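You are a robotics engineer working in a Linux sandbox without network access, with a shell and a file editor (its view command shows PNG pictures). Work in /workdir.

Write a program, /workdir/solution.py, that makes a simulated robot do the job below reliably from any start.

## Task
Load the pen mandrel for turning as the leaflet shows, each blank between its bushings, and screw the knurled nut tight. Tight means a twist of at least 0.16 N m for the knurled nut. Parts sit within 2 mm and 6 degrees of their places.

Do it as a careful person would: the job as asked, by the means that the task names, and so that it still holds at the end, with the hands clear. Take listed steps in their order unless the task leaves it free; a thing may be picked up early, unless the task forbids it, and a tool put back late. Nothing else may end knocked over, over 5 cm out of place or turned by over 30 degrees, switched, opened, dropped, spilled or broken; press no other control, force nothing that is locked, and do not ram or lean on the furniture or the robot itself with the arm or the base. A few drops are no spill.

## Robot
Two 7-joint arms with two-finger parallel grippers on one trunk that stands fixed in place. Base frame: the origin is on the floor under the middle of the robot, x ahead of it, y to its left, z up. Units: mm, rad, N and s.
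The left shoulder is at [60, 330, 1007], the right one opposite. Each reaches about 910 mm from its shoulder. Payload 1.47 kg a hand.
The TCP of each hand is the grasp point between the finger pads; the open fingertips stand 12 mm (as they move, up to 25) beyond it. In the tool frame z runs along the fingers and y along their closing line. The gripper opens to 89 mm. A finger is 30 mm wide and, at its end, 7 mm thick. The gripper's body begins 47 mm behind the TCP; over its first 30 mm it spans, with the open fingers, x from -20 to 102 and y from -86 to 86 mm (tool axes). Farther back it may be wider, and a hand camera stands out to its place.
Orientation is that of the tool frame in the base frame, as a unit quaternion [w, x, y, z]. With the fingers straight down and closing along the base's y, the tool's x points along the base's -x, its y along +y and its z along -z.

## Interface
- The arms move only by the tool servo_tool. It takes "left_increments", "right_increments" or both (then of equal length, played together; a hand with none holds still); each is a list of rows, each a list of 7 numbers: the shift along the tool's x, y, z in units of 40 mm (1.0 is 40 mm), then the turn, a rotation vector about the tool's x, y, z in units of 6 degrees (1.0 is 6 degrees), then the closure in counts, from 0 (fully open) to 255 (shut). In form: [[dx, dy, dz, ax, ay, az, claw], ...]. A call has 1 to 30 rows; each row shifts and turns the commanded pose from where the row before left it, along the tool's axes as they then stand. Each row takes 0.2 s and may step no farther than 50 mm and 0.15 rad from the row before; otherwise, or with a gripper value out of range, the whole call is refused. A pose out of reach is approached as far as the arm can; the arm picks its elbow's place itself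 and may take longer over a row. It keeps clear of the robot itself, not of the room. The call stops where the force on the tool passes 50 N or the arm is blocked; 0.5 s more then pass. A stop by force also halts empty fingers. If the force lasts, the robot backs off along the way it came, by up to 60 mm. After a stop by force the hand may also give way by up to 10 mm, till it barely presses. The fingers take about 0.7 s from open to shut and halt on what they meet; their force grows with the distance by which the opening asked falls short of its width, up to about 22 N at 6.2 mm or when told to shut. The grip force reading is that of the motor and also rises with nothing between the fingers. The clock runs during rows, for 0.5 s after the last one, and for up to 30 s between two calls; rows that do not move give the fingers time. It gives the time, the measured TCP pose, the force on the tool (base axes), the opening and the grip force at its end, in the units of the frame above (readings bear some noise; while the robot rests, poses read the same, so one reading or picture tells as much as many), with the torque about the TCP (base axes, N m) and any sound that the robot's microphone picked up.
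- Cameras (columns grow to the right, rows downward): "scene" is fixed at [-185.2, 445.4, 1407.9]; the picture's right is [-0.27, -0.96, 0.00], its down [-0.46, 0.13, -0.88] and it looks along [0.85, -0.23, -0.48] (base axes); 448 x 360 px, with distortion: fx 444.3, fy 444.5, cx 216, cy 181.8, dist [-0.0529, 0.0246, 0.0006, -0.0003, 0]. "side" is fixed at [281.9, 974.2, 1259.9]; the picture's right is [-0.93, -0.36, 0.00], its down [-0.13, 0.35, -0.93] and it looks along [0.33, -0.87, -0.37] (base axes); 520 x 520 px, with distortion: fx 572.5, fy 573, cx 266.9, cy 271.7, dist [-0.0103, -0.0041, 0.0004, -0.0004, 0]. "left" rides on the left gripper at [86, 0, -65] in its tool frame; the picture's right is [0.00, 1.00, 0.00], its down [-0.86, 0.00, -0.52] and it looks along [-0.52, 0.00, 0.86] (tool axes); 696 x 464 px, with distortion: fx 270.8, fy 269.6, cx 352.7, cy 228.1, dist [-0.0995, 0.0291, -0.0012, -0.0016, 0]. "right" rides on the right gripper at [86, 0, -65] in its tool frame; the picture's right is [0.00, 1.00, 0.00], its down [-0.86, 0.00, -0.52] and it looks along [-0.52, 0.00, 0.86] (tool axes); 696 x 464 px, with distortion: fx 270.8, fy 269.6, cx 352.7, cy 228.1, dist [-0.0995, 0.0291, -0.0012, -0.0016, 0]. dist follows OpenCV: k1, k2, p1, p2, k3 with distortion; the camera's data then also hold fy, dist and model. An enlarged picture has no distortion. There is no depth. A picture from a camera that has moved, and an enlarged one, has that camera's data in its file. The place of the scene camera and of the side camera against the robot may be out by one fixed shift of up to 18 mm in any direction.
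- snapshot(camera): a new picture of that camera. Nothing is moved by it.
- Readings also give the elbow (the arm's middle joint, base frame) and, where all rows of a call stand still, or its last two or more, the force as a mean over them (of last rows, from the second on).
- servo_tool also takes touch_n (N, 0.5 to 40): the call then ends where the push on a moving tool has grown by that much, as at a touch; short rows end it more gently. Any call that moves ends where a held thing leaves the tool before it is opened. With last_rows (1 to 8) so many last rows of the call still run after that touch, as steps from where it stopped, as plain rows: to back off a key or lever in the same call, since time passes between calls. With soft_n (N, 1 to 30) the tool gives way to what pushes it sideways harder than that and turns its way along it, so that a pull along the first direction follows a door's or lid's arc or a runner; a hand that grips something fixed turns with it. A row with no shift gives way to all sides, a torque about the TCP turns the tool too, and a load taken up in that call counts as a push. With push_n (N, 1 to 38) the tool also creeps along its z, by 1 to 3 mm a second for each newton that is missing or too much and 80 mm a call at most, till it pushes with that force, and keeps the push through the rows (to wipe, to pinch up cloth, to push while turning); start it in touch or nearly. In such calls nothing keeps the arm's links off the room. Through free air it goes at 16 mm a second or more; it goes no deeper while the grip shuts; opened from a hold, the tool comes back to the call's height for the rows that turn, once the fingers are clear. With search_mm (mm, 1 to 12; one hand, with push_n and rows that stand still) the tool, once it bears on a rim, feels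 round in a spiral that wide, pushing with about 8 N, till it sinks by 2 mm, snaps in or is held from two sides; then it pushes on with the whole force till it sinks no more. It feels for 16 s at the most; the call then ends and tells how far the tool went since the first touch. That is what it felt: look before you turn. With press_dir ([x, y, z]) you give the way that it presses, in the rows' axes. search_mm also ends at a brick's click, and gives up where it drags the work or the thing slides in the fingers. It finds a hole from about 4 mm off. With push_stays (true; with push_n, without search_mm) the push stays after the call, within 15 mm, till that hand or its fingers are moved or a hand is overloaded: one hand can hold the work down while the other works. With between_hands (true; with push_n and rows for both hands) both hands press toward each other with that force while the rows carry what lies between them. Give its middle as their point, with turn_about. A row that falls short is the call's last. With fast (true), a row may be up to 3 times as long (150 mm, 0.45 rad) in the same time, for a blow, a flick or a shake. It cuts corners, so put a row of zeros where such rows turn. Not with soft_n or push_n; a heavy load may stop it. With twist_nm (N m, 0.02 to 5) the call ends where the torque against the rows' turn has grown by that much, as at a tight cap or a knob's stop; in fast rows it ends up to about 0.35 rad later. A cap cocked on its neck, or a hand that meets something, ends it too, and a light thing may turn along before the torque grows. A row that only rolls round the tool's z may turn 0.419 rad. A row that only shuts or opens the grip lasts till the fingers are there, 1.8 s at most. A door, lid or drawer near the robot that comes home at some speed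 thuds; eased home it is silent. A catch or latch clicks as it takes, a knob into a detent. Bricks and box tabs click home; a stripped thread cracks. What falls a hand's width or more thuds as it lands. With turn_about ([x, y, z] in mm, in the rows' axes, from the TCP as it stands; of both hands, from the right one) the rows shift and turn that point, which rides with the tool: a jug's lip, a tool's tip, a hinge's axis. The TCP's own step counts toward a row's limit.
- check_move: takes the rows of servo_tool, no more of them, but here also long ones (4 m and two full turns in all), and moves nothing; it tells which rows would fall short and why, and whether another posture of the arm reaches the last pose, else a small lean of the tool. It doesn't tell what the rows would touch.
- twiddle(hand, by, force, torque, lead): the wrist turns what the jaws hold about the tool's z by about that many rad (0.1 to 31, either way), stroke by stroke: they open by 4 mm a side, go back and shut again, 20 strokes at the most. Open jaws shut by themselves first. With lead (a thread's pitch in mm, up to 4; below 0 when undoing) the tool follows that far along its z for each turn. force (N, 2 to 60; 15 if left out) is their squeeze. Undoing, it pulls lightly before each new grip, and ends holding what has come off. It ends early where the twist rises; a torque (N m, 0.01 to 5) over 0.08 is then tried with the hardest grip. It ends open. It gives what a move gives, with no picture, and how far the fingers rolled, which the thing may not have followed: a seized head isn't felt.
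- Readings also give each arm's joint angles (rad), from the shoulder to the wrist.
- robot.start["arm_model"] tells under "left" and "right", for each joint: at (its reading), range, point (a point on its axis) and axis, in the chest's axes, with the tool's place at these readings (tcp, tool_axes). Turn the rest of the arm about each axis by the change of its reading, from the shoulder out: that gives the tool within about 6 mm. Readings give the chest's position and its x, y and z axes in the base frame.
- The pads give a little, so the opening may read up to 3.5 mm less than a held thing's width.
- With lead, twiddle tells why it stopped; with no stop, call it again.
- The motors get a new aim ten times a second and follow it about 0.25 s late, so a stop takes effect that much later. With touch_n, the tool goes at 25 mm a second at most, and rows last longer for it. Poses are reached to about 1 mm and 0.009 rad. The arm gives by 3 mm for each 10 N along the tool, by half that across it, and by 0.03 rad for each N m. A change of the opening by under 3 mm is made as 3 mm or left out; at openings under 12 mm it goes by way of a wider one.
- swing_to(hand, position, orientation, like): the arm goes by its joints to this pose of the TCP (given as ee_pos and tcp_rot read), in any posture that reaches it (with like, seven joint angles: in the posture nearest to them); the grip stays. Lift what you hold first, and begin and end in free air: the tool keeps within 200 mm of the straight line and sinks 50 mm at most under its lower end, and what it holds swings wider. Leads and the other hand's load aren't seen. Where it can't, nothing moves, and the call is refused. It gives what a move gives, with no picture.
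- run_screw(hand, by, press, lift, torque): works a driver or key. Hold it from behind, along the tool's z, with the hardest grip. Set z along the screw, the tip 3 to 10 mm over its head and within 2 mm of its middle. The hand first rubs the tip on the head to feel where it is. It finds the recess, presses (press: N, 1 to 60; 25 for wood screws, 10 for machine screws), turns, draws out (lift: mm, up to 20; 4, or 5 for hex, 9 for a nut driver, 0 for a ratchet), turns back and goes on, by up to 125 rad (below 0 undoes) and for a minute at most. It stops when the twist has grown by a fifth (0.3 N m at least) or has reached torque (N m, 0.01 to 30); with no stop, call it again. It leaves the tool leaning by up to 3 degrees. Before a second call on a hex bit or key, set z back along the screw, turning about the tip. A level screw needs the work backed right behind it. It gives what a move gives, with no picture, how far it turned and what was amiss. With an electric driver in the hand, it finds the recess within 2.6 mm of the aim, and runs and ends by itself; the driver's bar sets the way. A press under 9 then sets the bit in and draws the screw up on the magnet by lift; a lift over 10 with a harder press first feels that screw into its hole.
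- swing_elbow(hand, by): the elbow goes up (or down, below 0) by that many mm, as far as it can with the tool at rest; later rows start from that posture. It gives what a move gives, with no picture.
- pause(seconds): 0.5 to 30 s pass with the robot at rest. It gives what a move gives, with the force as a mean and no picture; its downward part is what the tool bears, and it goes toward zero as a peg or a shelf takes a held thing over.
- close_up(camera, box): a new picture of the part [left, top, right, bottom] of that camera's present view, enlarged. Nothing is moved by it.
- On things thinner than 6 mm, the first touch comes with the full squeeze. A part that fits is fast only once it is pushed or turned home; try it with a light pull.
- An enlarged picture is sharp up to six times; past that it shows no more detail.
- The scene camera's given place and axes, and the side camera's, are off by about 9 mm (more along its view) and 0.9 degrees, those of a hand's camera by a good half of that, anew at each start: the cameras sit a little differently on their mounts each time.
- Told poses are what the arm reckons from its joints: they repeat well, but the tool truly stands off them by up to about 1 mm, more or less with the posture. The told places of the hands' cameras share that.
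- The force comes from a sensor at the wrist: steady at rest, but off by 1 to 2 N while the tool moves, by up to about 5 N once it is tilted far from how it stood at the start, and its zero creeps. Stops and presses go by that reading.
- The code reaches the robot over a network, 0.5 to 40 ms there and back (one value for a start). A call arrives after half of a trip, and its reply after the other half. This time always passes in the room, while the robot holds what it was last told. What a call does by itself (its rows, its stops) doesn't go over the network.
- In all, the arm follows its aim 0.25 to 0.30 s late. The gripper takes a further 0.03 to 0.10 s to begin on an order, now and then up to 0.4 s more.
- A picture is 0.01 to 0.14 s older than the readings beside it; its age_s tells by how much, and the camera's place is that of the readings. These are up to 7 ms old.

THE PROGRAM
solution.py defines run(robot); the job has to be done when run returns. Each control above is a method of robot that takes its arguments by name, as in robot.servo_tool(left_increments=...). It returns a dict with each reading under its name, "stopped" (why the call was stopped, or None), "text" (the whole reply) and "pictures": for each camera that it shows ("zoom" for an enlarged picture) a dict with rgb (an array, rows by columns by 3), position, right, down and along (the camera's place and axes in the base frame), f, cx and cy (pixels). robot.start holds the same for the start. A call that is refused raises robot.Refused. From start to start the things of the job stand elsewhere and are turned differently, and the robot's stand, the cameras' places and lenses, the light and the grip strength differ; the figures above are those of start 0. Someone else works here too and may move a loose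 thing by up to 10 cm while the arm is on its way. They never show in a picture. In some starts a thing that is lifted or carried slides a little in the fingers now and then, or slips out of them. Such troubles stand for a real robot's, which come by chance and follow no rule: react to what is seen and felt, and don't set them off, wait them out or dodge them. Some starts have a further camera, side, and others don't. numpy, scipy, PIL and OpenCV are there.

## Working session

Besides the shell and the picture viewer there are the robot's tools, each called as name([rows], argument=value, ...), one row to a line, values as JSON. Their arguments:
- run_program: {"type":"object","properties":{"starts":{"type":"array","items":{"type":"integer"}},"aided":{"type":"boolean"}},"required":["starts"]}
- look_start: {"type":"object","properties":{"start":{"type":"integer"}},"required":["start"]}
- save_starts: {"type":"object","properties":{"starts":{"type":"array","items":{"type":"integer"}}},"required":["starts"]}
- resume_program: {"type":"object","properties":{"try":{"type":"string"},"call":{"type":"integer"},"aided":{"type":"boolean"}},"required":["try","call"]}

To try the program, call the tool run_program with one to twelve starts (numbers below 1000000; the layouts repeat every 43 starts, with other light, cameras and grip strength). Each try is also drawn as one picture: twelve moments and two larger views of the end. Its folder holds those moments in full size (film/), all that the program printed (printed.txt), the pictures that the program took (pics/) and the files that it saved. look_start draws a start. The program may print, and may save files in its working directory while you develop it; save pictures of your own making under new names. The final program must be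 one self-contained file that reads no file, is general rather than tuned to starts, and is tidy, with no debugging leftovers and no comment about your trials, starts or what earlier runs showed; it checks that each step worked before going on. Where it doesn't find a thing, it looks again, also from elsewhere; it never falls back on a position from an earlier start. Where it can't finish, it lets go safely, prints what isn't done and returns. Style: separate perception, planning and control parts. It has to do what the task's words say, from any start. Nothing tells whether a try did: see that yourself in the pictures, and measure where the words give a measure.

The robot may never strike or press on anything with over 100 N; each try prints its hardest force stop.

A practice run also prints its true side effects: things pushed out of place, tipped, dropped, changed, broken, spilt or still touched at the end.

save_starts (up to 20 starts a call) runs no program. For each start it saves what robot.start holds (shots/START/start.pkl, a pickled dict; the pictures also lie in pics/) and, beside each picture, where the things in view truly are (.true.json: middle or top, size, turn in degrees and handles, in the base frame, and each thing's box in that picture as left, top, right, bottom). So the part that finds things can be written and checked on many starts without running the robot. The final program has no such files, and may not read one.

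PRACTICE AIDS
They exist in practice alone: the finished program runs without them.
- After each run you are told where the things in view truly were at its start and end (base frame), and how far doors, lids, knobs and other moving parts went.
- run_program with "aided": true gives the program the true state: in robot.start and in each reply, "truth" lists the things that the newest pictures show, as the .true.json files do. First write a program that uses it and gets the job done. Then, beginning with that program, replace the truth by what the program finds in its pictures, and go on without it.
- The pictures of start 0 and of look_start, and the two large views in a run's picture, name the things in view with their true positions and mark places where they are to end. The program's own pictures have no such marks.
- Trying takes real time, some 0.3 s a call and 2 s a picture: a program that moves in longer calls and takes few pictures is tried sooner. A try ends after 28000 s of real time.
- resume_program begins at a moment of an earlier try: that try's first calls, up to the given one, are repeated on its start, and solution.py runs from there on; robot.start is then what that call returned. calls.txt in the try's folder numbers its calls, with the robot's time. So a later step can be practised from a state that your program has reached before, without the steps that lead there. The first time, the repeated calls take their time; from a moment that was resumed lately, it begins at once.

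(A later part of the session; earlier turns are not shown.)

```bash
cd /workdir && ls src dev runs | head -100 && wc -l src/*.py && cat dev/build.sh && cat runs/028_start36/printed.txt | tr -d '.' | head -150
```

```text
dev:
build.sh
cal_geo.py
core.py
draw.py
e1.py
e10.py
e11.py
e12.py
e13.py
e2.py
e3.py
e4.py
e5.py
e6.py
e7.py
e8.py
e9.py
h3.npy
lib.py
prof.py
scenes.pkl
scenes.py
spy.py
t_arm.py
t_cal.py
t_disc.py
t_fing.py
t_fix.py
t_ik.py
t_parts.py
t_plan.py
t_rough.py
truth.py
why.py

runs:
004_start3
005_start3
006_start3
007_start3
008_start3
009_start3
010_start0
010_start1
011_start0
011_start1
012_start25
013_start25
014_start25
015_start86
015_start87
015_start89
016_start100
016_start101
016_start104
016_start108
016_start109
016_start129
016_start90
016_start91
016_start92
016_start94
016_start97
016_start98
017_start106
017_start107
017_start113
017_start117
017_start122
017_start123
017_start124
017_start125
017_start126
017_start127
017_start128
017_start130
018_start0
019_start0
020_start0
021_start3
022_start3
023_start3
024_start3
025_start3
026_start3
027_start3
028_start25
028_start36

src:
00_head.py
10_geometry.py
20_models.py
30_pictures.py
32_mandrel.py
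34_bench.py
36_parts.py
38_checks.py
40_kinematics.py
    18 src/00_head.py
   183 src/10_geometry.py
   341 src/20_models.py
   200 src/30_pictures.py
    80 src/32_mandrel.py
   111 src/34_bench.py
   171 src/36_parts.py
    54 src/38_checks.py
    68 src/40_kinematics.py
   132 src/42_grips.py
   259 src/44_planner.py
   157 src/50_control.py
    95 src/52_observer.py
   213 src/54_handler.py
   134 src/60_job.py
  2216 total
#!/bin/bash
# build.sh [extra files]: concatenates the sources
cd /workdir; cat src/*.py > dev/core.py; cat src/*.py "$@" > solution.py
[ 17    29s] calibrate [66428 30958 74618] yaw 1351 mount [-787 -048  125] [ 031 -037 -002] views 6 anchors 0
[ 33    36s] find_all long blank [692 235 758] 0deg 047; knurled nut [567 371 751] 0deg 053; brass bushing [499 403 756] 0deg 043; short blank [847 141 768] 0deg 069; spacer [374 428 735] 0deg 056; spacer [714 360 735] 0deg 054; black bushing [523 343 753] 0deg 060; steel bushing [469 428 752] 0deg 045
[ 33    36s] transfer spacer: tilt 62 az -64 c 20 way 1 w 15+11 -> rod tilt 62 az -13 c 01 way 1 drop 0
[ 37    55s] resting 077 shift [-09   058  091] turn 00 lean 0 err [-0   -02  -101] true tilt 0
[ 47    72s] travel True refusals 2 wanted [-027  012  001  224 -112 -051  08 ] got [-021  012 -005  224 -112 -051  081]
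[ 49    73s] between_fingers 039 shift [ 003 -112  002] turn [-009  015  0  ] err [ 078  034 -015] true tilt 0
[ 49    73s] find_tip [ 017 -034  0  ] 092
[ 55    81s] touch_down False over goal 1680
[ 57    86s] touch_down True over goal 14
[ 61    92s] on_rod spacer [-14  07] err [ 128  058 -182] true tilt 0
[ 61    92s] transfer steel bushing: tilt 56 az -60 c 21 way 1 w 14+16 -> rod tilt 56 az 33 c 03 way 1 drop 0
[ 65   104s] resting 054 shift [-013  041  06 ] turn 00 lean 0 err [ 019 -013 -104] true tilt 0
[ 65   104s] resting 025 shift [-011  044  008] turn 00 lean 180 err [ 021 -01  -156] true tilt 0
[ 73   119s] travel True refusals 1 wanted [ 016  002 -0    212 -133  057  171] got [-002  002  018  211 -133  058  171]
[ 75   120s] between_fingers 049 shift [-043 -06  -003] turn [-004  033 -0  ] err [ 01   029 -108] true tilt 0
[ 75   120s] find_tip [-019 -007  0  ] 091
[ 77   124s] between_fingers 046 shift [051 034 008] turn [-005  004 -0  ] err [ 04  -023 -148] true tilt 0
[ 77   124s] find_tip [-028 -066  0  ] 092
[ 80   129s] touch_down False over goal 1548
[ 82   134s] touch_down True over goal 03
[ 86   140s] on_rod steel bushing [-05   073] err [ 128 -042 -132] true tilt 0
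[ 86   140s] transfer long blank: tilt 56 az 61 c 10 way 1 w 22+16 -> rod tilt 56 az -44 c 05 way 1 drop 0
[ 90   145s] resting 048 shift [-095  034  011] turn 08 lean 0 err [ 039  027 -08 ] true tilt 0
[100   164s] travel True refusals 1 wanted [-019  006  0    2    118  083 -171] got [-022  006  004  2    118  083 -171]
[102   165s] between_fingers 038 shift [01  043 002] turn [ 025 -024  007] err [ 015  073 -023] true tilt 0
[102   165s] find_tip [-393  392  0  ] 028
[108   173s] touch_down False over goal 1429
[110   178s] touch_down True over goal 11
[114   186s] on_rod long blank [13  072] err [ 028  058 -182] true tilt 2
[114   186s] transfer brass bushing: tilt 45 az 51 c 06 way 1 w 17+16 -> rod tilt 45 az -28 c 03 way 1 drop 0
[118   192s] resting 063 shift [-081  057  031] turn 00 lean 0 err [ 084 -016 -16 ] true tilt 0
[130   211s] between_fingers 054 shift [ 011 -063  001] turn [-006  022 -0  ] err [ 056  04  -09 ] true tilt 1
[130   211s] find_tip [-026 -003  0  ] 091
[132   214s] between_fingers 054 shift [-022  011  003] turn [-003  017 -0  ] err [ 05  -021 -085] true tilt 1
[132   214s] find_tip [ 0   -007  0  ] 088
[135   218s] touch_down False over goal 919
[137   222s] touch_down True over goal 02
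[141   228s] on_rod brass bushing [-02   076] err [ 128 -042 -182] true tilt 0
[141   228s] transfer short blank: tilt 45 az -3 c 00 way 1 w 22+16 -> rod tilt 45 az -43 c 05 way 1 drop 0
[145   234s] resting 057 shift [-05   03   036] turn 00 lean 0 err [ 048 -011 -027] true tilt 0
[156   250s] between_fingers 045 shift [ 008  046 -002] turn [-013 -063 -014] err [ 045  048 -092] true tilt 0
[156   250s] find_tip [-05   028  0  ] 092
[162   258s] touch_down False over goal 722
[164   261s] touch_down True over goal 75
[165   271s] feel_down over goal 09 lateral [-057  03 ] F [-026 -112  361]
[169   279s] on_rod short blank [-08   068] err [ 128 -042 -182] true tilt 0
[169   279s] transfer black bushing: tilt 45 az -2 c 01 way 1 w 16+16 -> rod tilt 45 az -13 c 01 way 1 drop 0
[173   286s] resting 066 shift [-021  056  007] turn 00 lean 0 err [ 035 -039 -088] true tilt 0
[173   286s] resting 050 shift [-035  054  032] turn 00 lean 180 err [ 021 -041 -062] true tilt 0
[182   299s] between_fingers 057 shift [-038 -034  001] turn [-024  038  0  ] err [ 096  036 -108] true tilt 0
[182   299s] find_tip [-019  058  0  ] 091
[186   305s] touch_down False over goal 316
[188   308s] touch_down False over goal -03
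[192   315s] on_rod black bushing [-05   077] err [ 128 -042 -132] true tilt 0
[192   315s] transfer spacer: tilt 45 az 59 c 06 way 1 w 15+16 -> rod tilt 45 az -13 c 01 way 1 drop 0
[196   320s] resting 079 shift [-039  089  06 ] turn 00 lean 0 err [ 075 -039 -134] true tilt 0
[206   336s] between_fingers 044 shift [ 054  02  -001] turn [-004  015 -0  ] err [ 043  05  -067] true tilt 0
[206   336s] find_tip [-016  018  0  ] 091
[208   339s] between_fingers 048 shift [-036  001  005] turn [-017  002 -0  ] err [ 048  01  -048] true tilt 0
[208   339s] find_tip [-003  012  0  ] 090
[214   347s] touch_down False over goal 130
[215   349s] touch_down True over goal 05
[219   353s] on_rod spacer [-02   075] err [ 028 -042 -182] true tilt 0
[219   353s] transfer knurled nut: tilt 56 az -5 c 02 way 1 w 26+16 -> rod tilt 56 az -13 c 01 way 1 drop 0
[223   360s] resting 039 shift [ 01   008 -039] turn 00 lean 0 err [ 116  0   -164] true tilt 0
[223   360s] resting 025 shift [042 007 027] turn 00 lean 180 err [ 148 -001 -098] true tilt 0
[235   378s] between_fingers 046 shift [-149 -08   507] turn [-009 -083 -0  ] err [ 038 -019  224] true tilt 0
[235   378s] find_tip [-035 -003  0  ] 090
[238   382s] touch_down True over goal 43
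[239   389s] feel_down over goal 39 lateral [ 042 -001] F [-067  154  372]
[243   396s] on_rod knurled nut [79 06] err [ 128 -042 -932] true tilt 0
[251   470s] twiddle 18675 [6637, 3097, 9645]
[252   537s] twiddle 14818 [6638, 3095, 9612]
[252   537s] twiddle stopped: the twist at the wrist rose to the torque asked for
[253   548s] twiddle 0017 [6640, 3091, 9611]
[253   548s] twiddle stopped: the twist at the wrist rose to the torque asked for
[257   555s] on_rod knurled nut [1   061] err [ 128 -042 -232] true tilt 0
The mandrel is loaded and its nut is tight

[259   559s] END loaded 8 cpu 31
```

```bash
cd /workdir && cat src/00_head.py src/10_geometry.py src/20_models.py src/30_pictures.py
```

```text
"""Load a pen mandrel as its leaflet shows and screw the knurled nut tight.

The leaflet's order, from the collar up: spacer, steel bushing (step up), long blank,
brass bushing, short blank, black bushing (step down), spacer, knurled nut (boss down).

Sections: geometry, the kit and the hand as models, perception, planning, control, the job.
Units are mm, rad and N, in the robot's base frame unless a name says otherwise.
"""
from contextlib import contextmanager
from dataclasses import dataclass, field
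from functools import cached_property, lru_cache, reduce

import cv2
import numpy as np
from scipy import ndimage
from scipy.optimize import least_squares
from scipy.spatial import KDTree


# ======================================================================================
# Geometry
# ======================================================================================

EX, EY, UP = np.eye(3)
deg = np.radians


def unit(v):
    v = np.asarray(v, float)
    return v / np.linalg.norm(v, axis=-1, keepdims=True)


def wrap(angle, period=2 * np.pi):
    """The angle brought into -period/2 .. period/2."""
    return (angle + period / 2) % period - period / 2


def rotation(vector):
    return cv2.Rodrigues(np.asarray(vector, float))[0]


def rotation_vector(matrix):
    return cv2.Rodrigues(np.ascontiguousarray(matrix))[0].ravel()


def turn_between(a, b):
    return float(np.linalg.norm(rotation_vector(a.T @ b)))


def heading(azimuth):
    return np.array([np.cos(azimuth), np.sin(azimuth), 0.0])


def azimuth_of(v):
    return float(np.arctan2(v[1], v[0]))


def flat_distance(a, b):
    return float(np.hypot(a[0] - b[0], a[1] - b[1]))


def grid(*axes):
    """All combinations of the given values, one a row."""
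    return np.stack(np.meshgrid(*axes, indexing="ij"), -1).reshape(-1, len(axes)).astype(float)


def span(half, step):
    return np.arange(-np.floor(half / step), np.floor(half / step) + 0.5) * step


class Pose:
    """A place p and axes R (as columns)."""

    def __init__(self, p, R=None):
        self.p = np.array(p, float)
        self.R = np.eye(3) if R is None else np.array(R, float)

    def __matmul__(self, other):
        return Pose(self.p + self.R @ other.p, self.R @ other.R)

    def inverse(self):
        return Pose(-self.R.T @ self.p, self.R.T)

    def to_world(self, points):
        return np.asarray(points, float) @ self.R.T + self.p

    def to_local(self, points):
        return (np.asarray(points, float) - self.p) @ self.R

    def coordinates(self, points):
        """The points' local x, y and z, each as an array of its own."""
        flat = self.R.T @ np.reshape(points, (-1, 3)).T - (self.p @ self.R)[:, None]
        return flat.reshape(3, *np.shape(points)[:-1])

    def shifted(self, shift):
        return Pose(self.p + shift, self.R)

    def at_height(self, z):
        return Pose([self.p[0], self.p[1], z], self.R)

    def nudged(self, change, axes=np.eye(3)):
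        """Shifted by change[:3] and turned about its own origin by change[3:], both in `axes`."""
        return Pose(self.p + axes @ change[:3], rotation(axes @ change[3:]) @ self.R)

    def toward(self, other, share):
        return self.nudged(share * np.r_[other.p - self.p, rotation_vector(other.R @ self.R.T)])

    @property
    def yaw(self):
        return azimuth_of(self.R[:, 0])


FLIP = Pose([0, 0, 0], rotation(np.pi * EX))


def yawed(p, yaw):
    return Pose(p, rotation(yaw * UP))


def beyond(overs):
    """The signed distance from a solid, given how far the points lie beyond its faces in each direction."""
    return np.sqrt(sum(np.maximum(over, 0) ** 2 for over in overs)) + np.minimum(reduce(np.maximum, overs), 0)


class Box:
    def __init__(self, pose, half):
        self.pose, self.half = pose, np.array(half, float)

    @classmethod
    def between(cls, low, high):
        low, high = np.minimum(low, high), np.maximum(low, high)
        return cls(Pose((low + high) / 2), (high - low) / 2)

    def placed(self, pose):
        return Box(pose @ self.pose, self.half)

    def distance(self, points):
        """Signed distance of the points from the surface."""
        return beyond([np.abs(along) - half for along, half in zip(self.pose.coordinates(points), self.half)])

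    def hides(self, points, eye):
        """Which of the points have this box between themselves and the eye."""
        start = self.pose.to_local(eye)
        way = self.pose.to_local(points) - start + 1e-9
        a, b = (-self.half - start) / way, (self.half - start) / way
        enter, leave = np.minimum(a, b).max(-1), np.maximum(a, b).min(-1)
        return (enter < leave) & (leave > 0) & (enter < 1)

    def surface(self, step):
        ticks = [np.linspace(-h, h, int(np.ceil(2 * h / step)) + 1) for h in self.half]
        points = grid(*ticks)
        return self.pose.to_world(points[(np.abs(points) > self.half - 1e-6).any(1)])


class Cylinder:
    """Round about the z axis of its pose, which lies in its middle."""

    def __init__(self, pose, radius, half_length):
        self.pose, self.half = pose, np.array([radius, radius, half_length], float)

    def placed(self, pose):
        return Cylinder(pose @ self.pose, self.half[0], self.half[2])

    def distance(self, points):
        x, y, z = self.pose.coordinates(points)
        return beyond([np.sqrt(x * x + y * y) - self.half[0], np.abs(z) - self.half[2]])


def circle(radius, z, count, centre=(0, 0)):
    """Points on a level circle, and their tangents."""
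    a = (np.arange(count) + 0.5) * 2 * np.pi / count
    points = np.stack([centre[0] + radius * np.cos(a), centre[1] + radius * np.sin(a), np.full(count, z)], 1)
    return points, np.stack([-np.sin(a), np.cos(a), np.zeros(count)], 1)


def segment(a, b, count):
    """Points on a straight line, and their tangents."""
    a, b = np.array(a, float), np.array(b, float)
    share = (np.arange(count)[:, None] + 0.5) / count
    return a + share * (b - a), np.tile(unit(b - a), (count, 1))


def rectangle(half_x, half_y, z, step):
    corners = [(half_x, half_y, z), (-half_x, half_y, z), (-half_x, -half_y, z), (half_x, -half_y, z)]
    return joined(segment(a, b, max(2, round(np.linalg.norm(np.subtract(a, b)) / step)))
                  for a, b in zip(corners, corners[1:] + corners[:1]))


def flanks(radius, z0, z1, eye, count):
    """The two outlines of an upright cylinder as seen from the eye."""
    distance = np.hypot(eye[0], eye[1])
    if distance < 1.5 * radius:
        return np.zeros((0, 3)), np.zeros((0, 3))
    ends = [radius * heading(azimuth_of(eye) + side * np.arccos(radius / distance)) for side in (-1, 1)]
    return joined(segment(end + z0 * UP, end + z1 * UP, count) for end in ends)


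def joined(curves):
    points, tangents = zip(*curves)
    return np.concatenate(points), np.concatenate(tangents)


# ======================================================================================
# Models: the kit and the hand
# ======================================================================================

BENCH_HEIGHT = 730.0    # only where the search begins; heights are then taken from the mandrel


class Shade:
    """Ranges of lightness, warmth and yellowness, all measured against the colour of the bench."""
    SOFTNESS = np.array([0.25, 0.04, 0.035], np.float32)

    def __init__(self, *ranges):
        self.ranges = np.array(ranges, np.float32)

    def match(self, tones):
        """From 0 to 1, how well the tones fit any of the ranges."""
        return np.max([np.clip(1 + np.minimum(tones - low, high - tones) / self.SOFTNESS, 0, 1).prod(-1)
                       for low, high in self.ranges.transpose(0, 2, 1)], axis=0)


BLUE = Shade([(-0.9, 0.6), (-0.06, 0.04), (-0.03, 0.03)])
DARK_WOOD = Shade([(-0.6, 0.7), (0.24, 0.38), (-0.03, 0.06)])
ORANGE_WOOD = Shade([(-0.4, 1.0), (0.33, 0.58), (0.04, 0.25)], [(0.45, 1.2), (0.2, 0.5), (0.02, 0.3)])
PALE_WOOD = Shade([(-0.7, 0.7), (0.28, 0.40), (0.06, 0.13)])
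RED_WOOD = Shade([(-1.6, 0.2), (0.22, 0.60), (-0.80, -0.12)])
WHITE = Shade([(-0.05, 1.2), (0.10, 0.20), (-0.04, 0.04)])
PAPER = Shade([(0.0, 1.2), (0.11, 0.26), (-0.05, 0.05)])
STEEL = Shade([(-0.45, 0.9), (0.12, 0.25), (-0.05, 0.03)])
BLACK = Shade([(-2.5, -0.6), (0.06, 0.27), (-0.06, 0.04)], [(-0.6, -0.25), (0.08, 0.19), (-0.05, 0.03)])
BRASS = Shade([(-1.6, 1.0), (0.25, 1.2), (0.19, 1.5)], [(0.55, 1.2), (0.14, 0.22), (0.05, 1.0)])


@dataclass(frozen=True, eq=False)
class Kind:
    """A kind of part. Its frame lies in its middle, with z pointing up once it is on the mandrel."""
    name: str
    shade: Shade
    barrels: tuple      # (radius or half width, from z, to z), z from the lower end
    bore: float
    rims: tuple         # (radius, z) of the circles that show as edges
    band: tuple         # (from z, to z) of the stretch that the fingers hold and that the stack bears on
    square: bool = False
    reversible: bool = True

    @property
    def length(self):
        return self.barrels[-1][2]

    @property
    def radius(self):
        return max(barrel[0] for barrel in self.barrels)

    @property
    def diagonal(self):
        return float(np.hypot(self.length, 2 * self.radius))

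    def level(self, z):
        """A height above the lower end as a z in the part's frame."""
        return z - self.length / 2

    def solid(self):
        if self.square:
            return Box(Pose([0, 0, 0]), [self.radius, self.radius, self.length / 2])
        return Cylinder(Pose([0, 0, 0]), self.radius, self.length / 2)

    def contains(self, points, skin=0.25):
        r, z = np.hypot(points[..., 0], points[..., 1]), points[..., 2] + self.length / 2
        across = np.abs(points[..., :2]).max(-1) if self.square else r
        inside = np.zeros(r.shape, bool)
        for radius, z0, z1 in self.barrels:
            inside |= (across < radius - skin) & (z > z0 + skin) & (z < z1 - skin)
        return inside & (r > self.bore + skin)

    def unhidden(self, points, eye):
        steps = np.geomspace(0.5, self.length + 2 * self.radius, 28)[:, None, None]
        return ~self.contains(points + steps * unit(eye - points)).any(0)

    def skin(self, eye):
        """Points on the surface that shows from the eye, in the part's frame."""
        rings = []
        for radius, z0, z1 in self.barrels:
            around = rectangle(radius, radius, 0, 5.0)[0] if self.square else circle(radius, 0, 20)[0]
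            rings += [around + self.level(z) * UP for z in np.arange(z0 + 1, z1, 4.0 if self.square else 2.0)]
            rings += [circle((radius + self.bore) / 2, self.level(z), 20)[0] for z in (z0, z1)]
        points = np.vstack(rings)
        return points[self.unhidden(points, eye)]

    def half_height(self, axis_rise):
        """How far its middle lies above its lowest point when its axis has that upward component."""
        across = np.sqrt(max(0.0, 1 - axis_rise ** 2))
        return max(radius * across - axis_rise * self.level(z) for radius, *ends in self.barrels for z in ends)

    def edges(self, eye, step):
        """Points and tangents of the edges that show from the eye, in the part's frame."""
        curves = [circle(r, self.level(z), max(10, round(2 * np.pi * r / step))) for r, z in self.rims]
        for radius, z0, z1 in self.barrels:
            z0, z1, count = self.level(z0), self.level(z1), max(2, round((z1 - z0) / step))
            if self.square:
                curves += [rectangle(radius, radius, z, step) for z in (z0, z1)]
                curves += [segment((x, y, z0), (x, y, z1), count) for x, y in grid([-radius, radius], [-radius, radius])]
            else:
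                curves.append(flanks(radius, z0, z1, eye, count))
        points, tangents = joined(curves)
        seen = self.unhidden(points, eye)
        return points[seen], tangents[seen]


SPACER = Kind("spacer", WHITE, ((7.5, 0, 14),), 4.2,
              ((7.5, 0.3), (7.5, 13.7), (4.2, 0.7), (4.2, 13.3)), (0, 14))
STEEL_BUSHING = Kind("steel bushing", STEEL, ((7, 0, 12), (5.7, 12, 17), (5.1, 17, 19)), 4.3,
                     ((7, 0.3), (7, 11.6), (5.1, 19), (4.45, 19), (4.3, 0.4)), (0, 12), reversible=False)
BRASS_BUSHING = Kind("brass bushing", BRASS, ((5.1, 0, 2), (5.7, 2, 7), (8.5, 7, 19), (5.7, 19, 24), (5.1, 24, 26)), 4.3,
                     ((5.1, 0), (4.45, 0), (8.5, 7.4), (8.5, 18.6), (5.1, 26), (4.45, 26)), (7, 19))
BLACK_BUSHING = Kind("black bushing", BLACK, ((5.1, 0, 2), (5.7, 2, 7), (8, 7, 19)), 4.3,
                     ((5.1, 0), (4.45, 0), (8, 7.3), (8, 18.7), (4.3, 18.6)), (7, 19), reversible=False)
LONG_BLANK = Kind("long blank", RED_WOOD, ((11, 0, 58),), 6.1, ((6.4, 0), (6.4, 58)), (0, 58), square=True)
SHORT_BLANK = Kind("short blank", PALE_WOOD, ((11, 0, 48),), 6.1, ((6.4, 0), (6.4, 48)), (0, 48), square=True)
NUT = Kind("knurled nut", BRASS, ((7.5, 0, 4), (12.8, 4, 15)), 4.25,
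           ((7.5, 0), (4.25, 0), (11.7, 4), (12.7, 4.9), (12.7, 14.1), (11.7, 15), (4.25, 15)), (4, 15), reversible=False)

STACK = (SPACER, STEEL_BUSHING, LONG_BLANK, BRASS_BUSHING, SHORT_BLANK, BLACK_BUSHING, SPACER, NUT)
KINDS = tuple(dict.fromkeys(STACK))


class Mandrel:
    """Its frame lies on the base's top, under the rod, with x along the base's long side."""
    BASE = (60.0, 40.0)
    BASE_THICKNESS = 18.0
    SCREWS = grid([-48, 48], [-28, 28], [0])
    SCREW_RADIUS = 4.0
    FLANGE = (16.0, 4.0)
    COLLAR = (11.0, 16.0)
    ROD_RADIUS = 4.0
    TIP = (3.0, 193.4)
    PITCH = 1.25
    LANDMARKS = np.vstack([SCREWS, [0, 0, TIP[1]]])

    @classmethod
    def edges(cls, eye, step):
        curves = [rectangle(*cls.BASE, -0.5, 3 * step), circle(*cls.FLANGE, round(50 / step)), circle(*cls.TIP, round(40 / step))]
        curves += [circle(cls.SCREW_RADIUS, 0, round(25 / step), screw[:2]) for screw in cls.SCREWS]
        return joined(curves)


class RodTip:
    """The rod's flat end, in a frame at its middle."""

    @staticmethod
    def edges(eye, step):
        return circle(Mandrel.TIP[0], 0, 48)


@dataclass(frozen=True, eq=False)
class Slab:
    """A kind of oblong fixture. Its frame lies in the middle of its top."""
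    shade: Shade
    half: tuple
    height: float
    pegs: tuple = ()
    peg_radius: float = 0.0
    PEG_HEIGHT = 11.0

    def edges(self, eye, step):
        pegs = [circle(self.peg_radius, self.PEG_HEIGHT, 10, peg) for peg in self.pegs]
        return joined([rectangle(*self.half, -0.5, 3 * step)] + pegs)

    def body(self):
        return Box(Pose(-self.height / 2 * UP), [*self.half, self.height / 2])

    def solids(self):
        return [self.body()] + [upright_cylinder(np.r_[peg, 0], self.peg_radius, self.PEG_HEIGHT) for peg in self.pegs]


BUSHING_BOARD = Slab(DARK_WOOD, (73.0, 48.0), 15.0, tuple(grid([-50, 0, 50], [-26, 26])), 3.2)
BLANK_STAND = Slab(DARK_WOOD, (58.0, 30.0), 15.0, tuple(grid([-30, 30], [0])), 4.5)
KIT_TRAY = Slab(ORANGE_WOOD, (105.0, 145.0), 36.0)


class Leaflet:
    """Its frame lies in the middle of its foot, with y pointing behind it."""
    HALF_WIDTH, LENGTH, LEAN = 210.0, 282.0, deg(20)
< truncated lines 384-449 >
...K[:index])
        return self.mandrel.shifted((below - kind.level(0 if kind is NUT else kind.band[0])) * UP)

    def goal(self):
        """Where the next part is to be let go: on its seat, but the nut on the rod's end."""
        seat = self.seat(self.loaded)
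        return seat.at_height(self.tip[2] + NUT.length / 2) if STACK[self.loaded] is NUT else seat

    def base(self):
        half = Mandrel.BASE_THICKNESS / 2
        return Box(self.mandrel.shifted(-half * UP), [*Mandrel.BASE, half])

    def rod_blinds(self):
        """Boxes round the rod and what is on it."""
        boxes = [Box.between([-6, -6, 0], [6, 6, Mandrel.TIP[1] + 2]).placed(self.mandrel)]
        for index, kind in enumerate(STACK[:self.loaded]):
            boxes.append(Box(self.seat(index), np.add([kind.radius, kind.radius, kind.length / 2], 1.5)))
        return boxes

    def floors(self, point, reach):
        """The heights of the surfaces within reach of the point on which a part may rest."""
        boxes = [self.base()] + [fixture.solids()[0] for fixture in self.fixtures if isinstance(fixture.model, Slab)]
        gaps = [float((np.abs(box.pose.to_local(point)) - box.half)[:2].max()) for box in boxes]
        heights = [box.pose.p[2] + box.half[2] for box, gap in zip(boxes, gaps) if gap < reach]
        return sorted(set(heights + [self.bench] * (min(gaps) > -reach)))

    def solids(self, without=None):
        foot = self.mandrel.p
        solids = [Box(Pose([foot[0], foot[1], self.bench - 100]), [1500, 1500, 100]), self.base()]
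        solids += [upright_cylinder(foot, *size) for size in (Mandrel.FLANGE, Mandrel.COLLAR, (Mandrel.ROD_RADIUS, Mandrel.TIP[1]))]
        solids += [Part(STACK[index], self.seat(index)).solid() for index in range(self.loaded)]
        solids += [solid for fixture in self.fixtures for solid in fixture.solids()]
        return solids + [part.solid() for part in self.parts if part is not without]


FULL_OPENING = 88.8
FINGER_HALF_WIDTH = 15.0
CAMERA_IN_TOOL = Pose([86, 0, -65], np.array([[0, 1, 0], [-0.857, 0, -0.515], [-0.515, 0, 0.857]]).T)


def fingertip_reach(opening):
    """How far the fingertips stand beyond the TCP; they swing on 55 mm links."""
    sideways = 35.5 - (FULL_OPENING - opening) / 2
    return float(np.sqrt(55.0 ** 2 - sideways ** 2) - 30.0)


def finger_boxes(opening):
    """Pads, their backs and the linkage, in the tool frame."""
    tip, gap, boxes = fingertip_reach(opening), opening / 2, []
    for side in (-1, 1):
        knuckle, elbow = np.array([0, side * (gap + 11), tip - 49]), np.array([0, side * (51 + 0.75 * gap), tip - 76 - 0.3 * gap])
        link = Pose((knuckle + elbow) / 2, rotation(np.arctan2(*(elbow - knuckle)[:0:-1]) * EX))
        boxes += [Box.between([-15, side * gap, tip - 40], [15, side * (gap + 7), tip]),
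                  Box.between([-8.5, side * (gap + 7), tip - 45], [8.5, side * (gap + 13.5), tip - 8]),
                  Box.between([-16, side * (gap + 3), -50], [16, side * (gap + 18), tip - 38]),
                  Box(link, [8, np.linalg.norm(elbow - knuckle) / 2 + 3, 8])]
    return boxes


class Fingers:
    """The edges of the fingers that the hand's camera sees at that opening, in the tool frame."""

    def __init__(self, opening):
        self.gap, self.tip = opening / 2, fingertip_reach(opening)
        self.landmarks = grid([-FINGER_HALF_WIDTH, FINGER_HALF_WIDTH], [0], [self.tip])

    def edges(self, eye, step):
        lines = (((15, 6.7, -37), (15, 6.7, -3), 24), ((14.5, 2.2, -0.9), (14.5, 6, -0.9), 8), ((11, 0, -0.3), (-11, 0, -0.3), 16),
                 ((-15.9, 0, -4), (-15.9, 0, -34), 16), ((15, 2.2, -38.6), (15, 6, -38.6), 8))
        origin = np.array([0, self.gap, self.tip])
        return joined(segment((origin + a) * [1, side, 1], (origin + b) * [1, side, 1], count) for a, b, count in lines for side in (-1, 1))


def body_points():
    """Points on the gripper's tapering body, in the tool frame."""
    rings = [Box.between([-18, -48, -48], [18, 48, -47]).surface(8.0), Box.between([-59, -17, -122], [-34, 17, -86]).surface(7.0),
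             Box.between([-14, 38, -195], [14, 55, -160]).surface(8.0)]
    for z in np.arange(-52.0, -170.0, -8.0):
        half_x, half_y, corner = (np.interp(-z, [50, 85, 160], sizes) for sizes in ([22, 28, 38], [54, 54, 41], [10, 16, 34]))
        around = circle(1.0, 0, 40)[0]
        flat = rectangle(half_x - corner, half_y - corner, 0, 7.0)[0]
        rings.append(np.sign(around) * [half_x - corner, half_y - corner, 0] + corner * around + z * UP)
        rings.append(flat + corner * np.sign(flat) * (np.abs(flat) > np.array([half_x, half_y, corner + 1]) - corner - 1e-6) + z * UP)
    return np.vstack(rings)


CAMERA_BOXES = (Box(Pose([96, 0, -84], rotation(deg(-28) * EY)), [14, 12, 13]),
                Box(Pose([60, 0, -109], rotation(deg(-33) * EY)), [30, 10, 6]))


def facing(azimuth, tilt):
    """Tool axes with the camera's side toward the azimuth and the fingers swung from straight down toward it."""
    return rotation(azimuth * UP) @ rotation(-tilt * EY) @ np.diag([1.0, -1.0, -1.0])


# ======================================================================================
# Perception: pictures, and fitting models to their edges
# ======================================================================================

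class Picture:
    """A picture with its camera. `mount` corrects the told camera pose; `blinds` are boxes in the way."""

    def __init__(self, shot, mount=np.zeros(6), blinds=()):
        self.shot, self.blinds = shot, blinds
        self.rgb = np.asarray(shot["rgb"])
        told = Pose(shot["position"], np.stack([shot["right"], shot["down"], shot["along"]], 1))
        self.camera = told.nudged(mount, told.R)
        self.eye = self.camera.p

    def remounted(self, mount):
        return Picture(self.shot, mount, self.blinds)

    def project(self, points):
        local = self.camera.to_local(points)
        depth = np.maximum(local[..., 2], 1e-3)
        x, y = local[..., 0] / depth, local[..., 1] / depth
        if "dist" in self.shot:
            k1, k2, p1, p2, k3 = self.shot["dist"]
            rr = np.minimum(x * x + y * y, 9.0)
            gain = 1 + rr * (k1 + rr * (k2 + rr * k3))
            x, y = (x * gain + 2 * p1 * x * y + p2 * (rr + 2 * x * x),
                    y * gain + 2 * p2 * x * y + p1 * (rr + 2 * y * y))
        f = self.shot["f"]
        return np.stack([self.shot["cx"] + f * x, self.shot["cy"] + self.shot.get("fy", f) * y], -1)

    def scale(self, point):
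        """Pixels to the millimetre at that point."""
        return self.shot["f"] / max(self.camera.to_local(point)[2], 1.0)

    def frames(self, points, border=3):
        local, pixel = self.camera.to_local(points), self.project(points)
        size = np.array(self.rgb.shape[1::-1])
        ahead = local[..., 2] > 0.5 * np.linalg.norm(local, axis=-1)
        return ahead & ((pixel > border) & (pixel < size - 1 - border)).all(-1)

    def shows(self, points, border=3):
        seen = self.frames(points, border)
        for box in self.blinds:
            seen[seen] = ~box.hides(points[seen], self.eye)
        return seen

    @staticmethod
    def sample(image, pixels):
        flat = pixels.reshape(-1, 2).astype(np.float32)
        padded = np.pad(flat, ((0, -len(flat) % 1024), (0, 0))).reshape(-1, 1024, 2)
        values = cv2.remap(image, padded, None, cv2.INTER_LINEAR, borderMode=cv2.BORDER_REPLICATE)
        return values.reshape(-1, *image.shape[2:])[:len(flat)].reshape(*pixels.shape[:-1], *image.shape[2:])

    @cached_property
    def smooth(self):
        return cv2.GaussianBlur(self.rgb.astype(np.float32), (0, 0), 0.9)

    def colours(self, points):
        return self.sample(self.smooth, self.project(points))

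    def tones(self, points):
        """Lightness, warmth and yellowness at the points."""
        red, green, blue = np.moveaxis(np.log(self.colours(points) + 8), -1, 0)
        return np.stack([(red + green + blue) / 3, (red - blue) / 2, 2 * green - red - blue], -1)

    @cached_property
    def slopes(self):
        """The colour gradient's tensor (xx, xy, yy), on a scale that lifts dark edges."""
        tone = 100 * np.log(self.smooth + 25)
        grey = tone.mean(2, keepdims=True)
        tone = grey + 1.5 * (tone - grey)
        gx, gy = (cv2.Sobel(tone, cv2.CV_32F, dx, 1 - dx, scale=0.125) for dx in (1, 0))
        return np.stack([(gx * gx).mean(2), (gx * gy).mean(2), (gy * gy).mean(2)], -1)

    @cached_property
    def ridges(self):
        """The pixels on the crests of edges, and a weight for each."""
        xx, xy, yy = np.moveaxis(self.slopes, -1, 0)
        strength, angle = np.sqrt(xx + yy), 0.5 * np.arctan2(2 * xy, xx - yy)
        pixels = np.argwhere(strength > 2.0)[:, ::-1]
        here, across = (image[pixels[:, 1], pixels[:, 0]] for image in (strength, angle))
        across = np.stack([np.cos(across), np.sin(across)], 1)
        crest = (here >= self.sample(strength, pixels + across)) & (here >= self.sample(strength, pixels - across))
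        return pixels[crest].astype(float), np.minimum(here[crest] - 2.0, 6.0)

    def edge_strength(self, pixels, normals):
        """How much more the colour changes across an edge with these normals than along it."""
        xx, xy, yy = np.moveaxis(self.sample(self.slopes, pixels), -1, 0)
        nx, ny = normals[..., 0], normals[..., 1]
        across = np.maximum(xx * nx * nx + 2 * xy * nx * ny + yy * ny * ny, 0)
        return np.maximum(np.sqrt(across) - 1.5 * np.sqrt(np.maximum(xx + yy - across, 0)), 0)

    def outline(self, model, pose, step):
        """The model's visible edge points, in its own frame, and their normals in the picture."""
        local, tangents = model.edges(pose.to_local(self.eye), step)
        points = pose.to_world(local)
        along = self.project(points + 0.2 * tangents @ pose.R.T) - self.project(points)
        size = np.linalg.norm(along, axis=1)
        keep = self.shows(points) & (size > 0.06 * self.scale(pose.p))
        along = along[keep] / size[keep, None]
        return local[keep], np.stack([-along[:, 1], along[:, 0]], 1)


def evidence(strength):
    return strength / (strength + 1.5)


def edge_scores(model, pose, pictures, shifts=np.zeros((1, 3)), step=1.5):
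    """For each shift of the pose, the share (0..1) of the model's edges that the pictures bear out."""
    total, count = np.zeros(len(shifts)), 0
    for picture in pictures:
        local, normals = picture.outline(model, pose, step)
        if len(local):
            pixels = picture.project(pose.to_world(local) + shifts[:, None])
            total += evidence(picture.edge_strength(pixels, normals)).sum(1)
            count += len(local)
    return total / max(count, 20)


def search(model, poses, pictures, shifts, step=1.5):
    """The best of the poses, each tried at all shifts, and its score."""
    best = (-1.0, None)
    for pose in poses:
        scores = edge_scores(model, pose, pictures, shifts, step)
        if scores.max() > best[0]:
            best = (scores.max(), pose.shifted(shifts[scores.argmax()]))
    return best[1], best[0]


def nearest_edges(picture, pixels, normals, reach):
    """Offsets along the normals to the best edge within `reach` pixels, and how sure each is."""
    offsets = np.linspace(-reach, reach, 2 * int(np.ceil(1.5 * reach)) + 1)
    strength = picture.edge_strength(pixels[:, None] + offsets[:, None] * normals[:, None], normals[:, None])
    before, here, after = strength[:, :-2], strength[:, 1:-1], strength[:, 2:]
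    merit = np.where((here >= before) & (here > after), evidence(here), 0) * np.exp(-0.7 * (offsets[1:-1] / reach) ** 2)
    rows, best = np.arange(len(pixels)), merit.argmax(1)
    a, b, c = before[rows, best], here[rows, best], after[rows, best]
    fine = np.clip(0.5 * (a - c) / np.minimum(a - 2 * b + c, -1e-6), -0.5, 0.5)
    return offsets[best + 1] + fine * (offsets[1] - offsets[0]), merit[rows, best]


def refine(model, start, pictures, freedom, axes=np.eye(3), reaches=(1.5, 1.0, 0.6, 0.4), step=0.7):
    """Pull the model onto the pictures' edges. `freedom` gives the likely size of its three
    shifts and three turns in `axes`; `reaches` are the distances (mm) searched round by round."""
    freedom = np.maximum(np.asarray(freedom, float), 1e-6)
    change, probe = np.zeros(6), np.array([0.05] * 3 + [5e-4] * 3)
    for reach in reaches:
        pose, slopes, gaps, weights = start.nudged(change, axes), [], [], []
        probed = [start.nudged(change + d, axes) for d in np.diag(probe)]
        for picture in pictures:
            local, normals = picture.outline(model, pose, step)
            if len(local) < 5:
                continue
            scale, pixels = picture.scale(pose.p), picture.project(pose.to_world(local))
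            offsets, sureness = nearest_edges(picture, pixels, normals, max(2.0, reach * scale))
            moves = np.stack([picture.project(other.to_world(local)) - pixels for other in probed], -1)
            slopes.append((moves * normals[..., None]).sum(1) / probe / scale)
            gaps.append(offsets / scale)
            weights.append(sureness ** 2 / (0.15 ** 2 + (1.0 / scale) ** 2))
        if not gaps:
            break
        slopes, gaps, weights = np.concatenate(slopes) * freedom, np.concatenate(gaps), np.concatenate(weights)
        update = np.zeros(6)
        for softness in (1.0, 0.5, 0.3, 0.3, 0.3):
            w = weights / (1 + ((gaps - slopes @ update) / (softness * reach)) ** 2) ** 2
            update = np.linalg.solve(slopes.T @ (w[:, None] * slopes) + np.eye(6), slopes.T @ (w * gaps) - change / freedom)
        change = change + update * freedom
    return start.nudged(change, axes)


def warmth(rgb):
    """Positive for wood and brass, near zero for grey, negative for the blue bench."""
    return (rgb[..., 0] - rgb[..., 2]) / (rgb[..., 0] + rgb[..., 2] + 16)


class Plan:
    """A raster on a level plane: rows run along the frame's x, columns along its y."""

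    def __init__(self, frame, half_x, half_y, step):
        xs, ys = span(half_x, step), span(half_y, step)
        self.frame, self.step = frame, step
        self.local = grid(xs, ys, [0]).reshape(len(xs), len(ys), 3)
        self.points = frame.to_world(self.local)

    def view(self, picture, lift=0.0):
        """The picture's colours on the raster, and where it has any."""
        points = self.points + lift * UP
        return picture.colours(points), picture.frames(points)


def convolved(image, kernel):
    return cv2.filter2D(image.astype(np.float32), -1, (kernel / kernel.sum()).astype(np.float32), borderType=cv2.BORDER_CONSTANT)


def kernel_axes(half, step, yaw):
    """Coordinates of a kernel's cells along and across a direction."""
    x, y = np.meshgrid(span(half, step), span(half, step), indexing="ij")
    return x * np.cos(yaw) + y * np.sin(yaw), y * np.cos(yaw) - x * np.sin(yaw)
```

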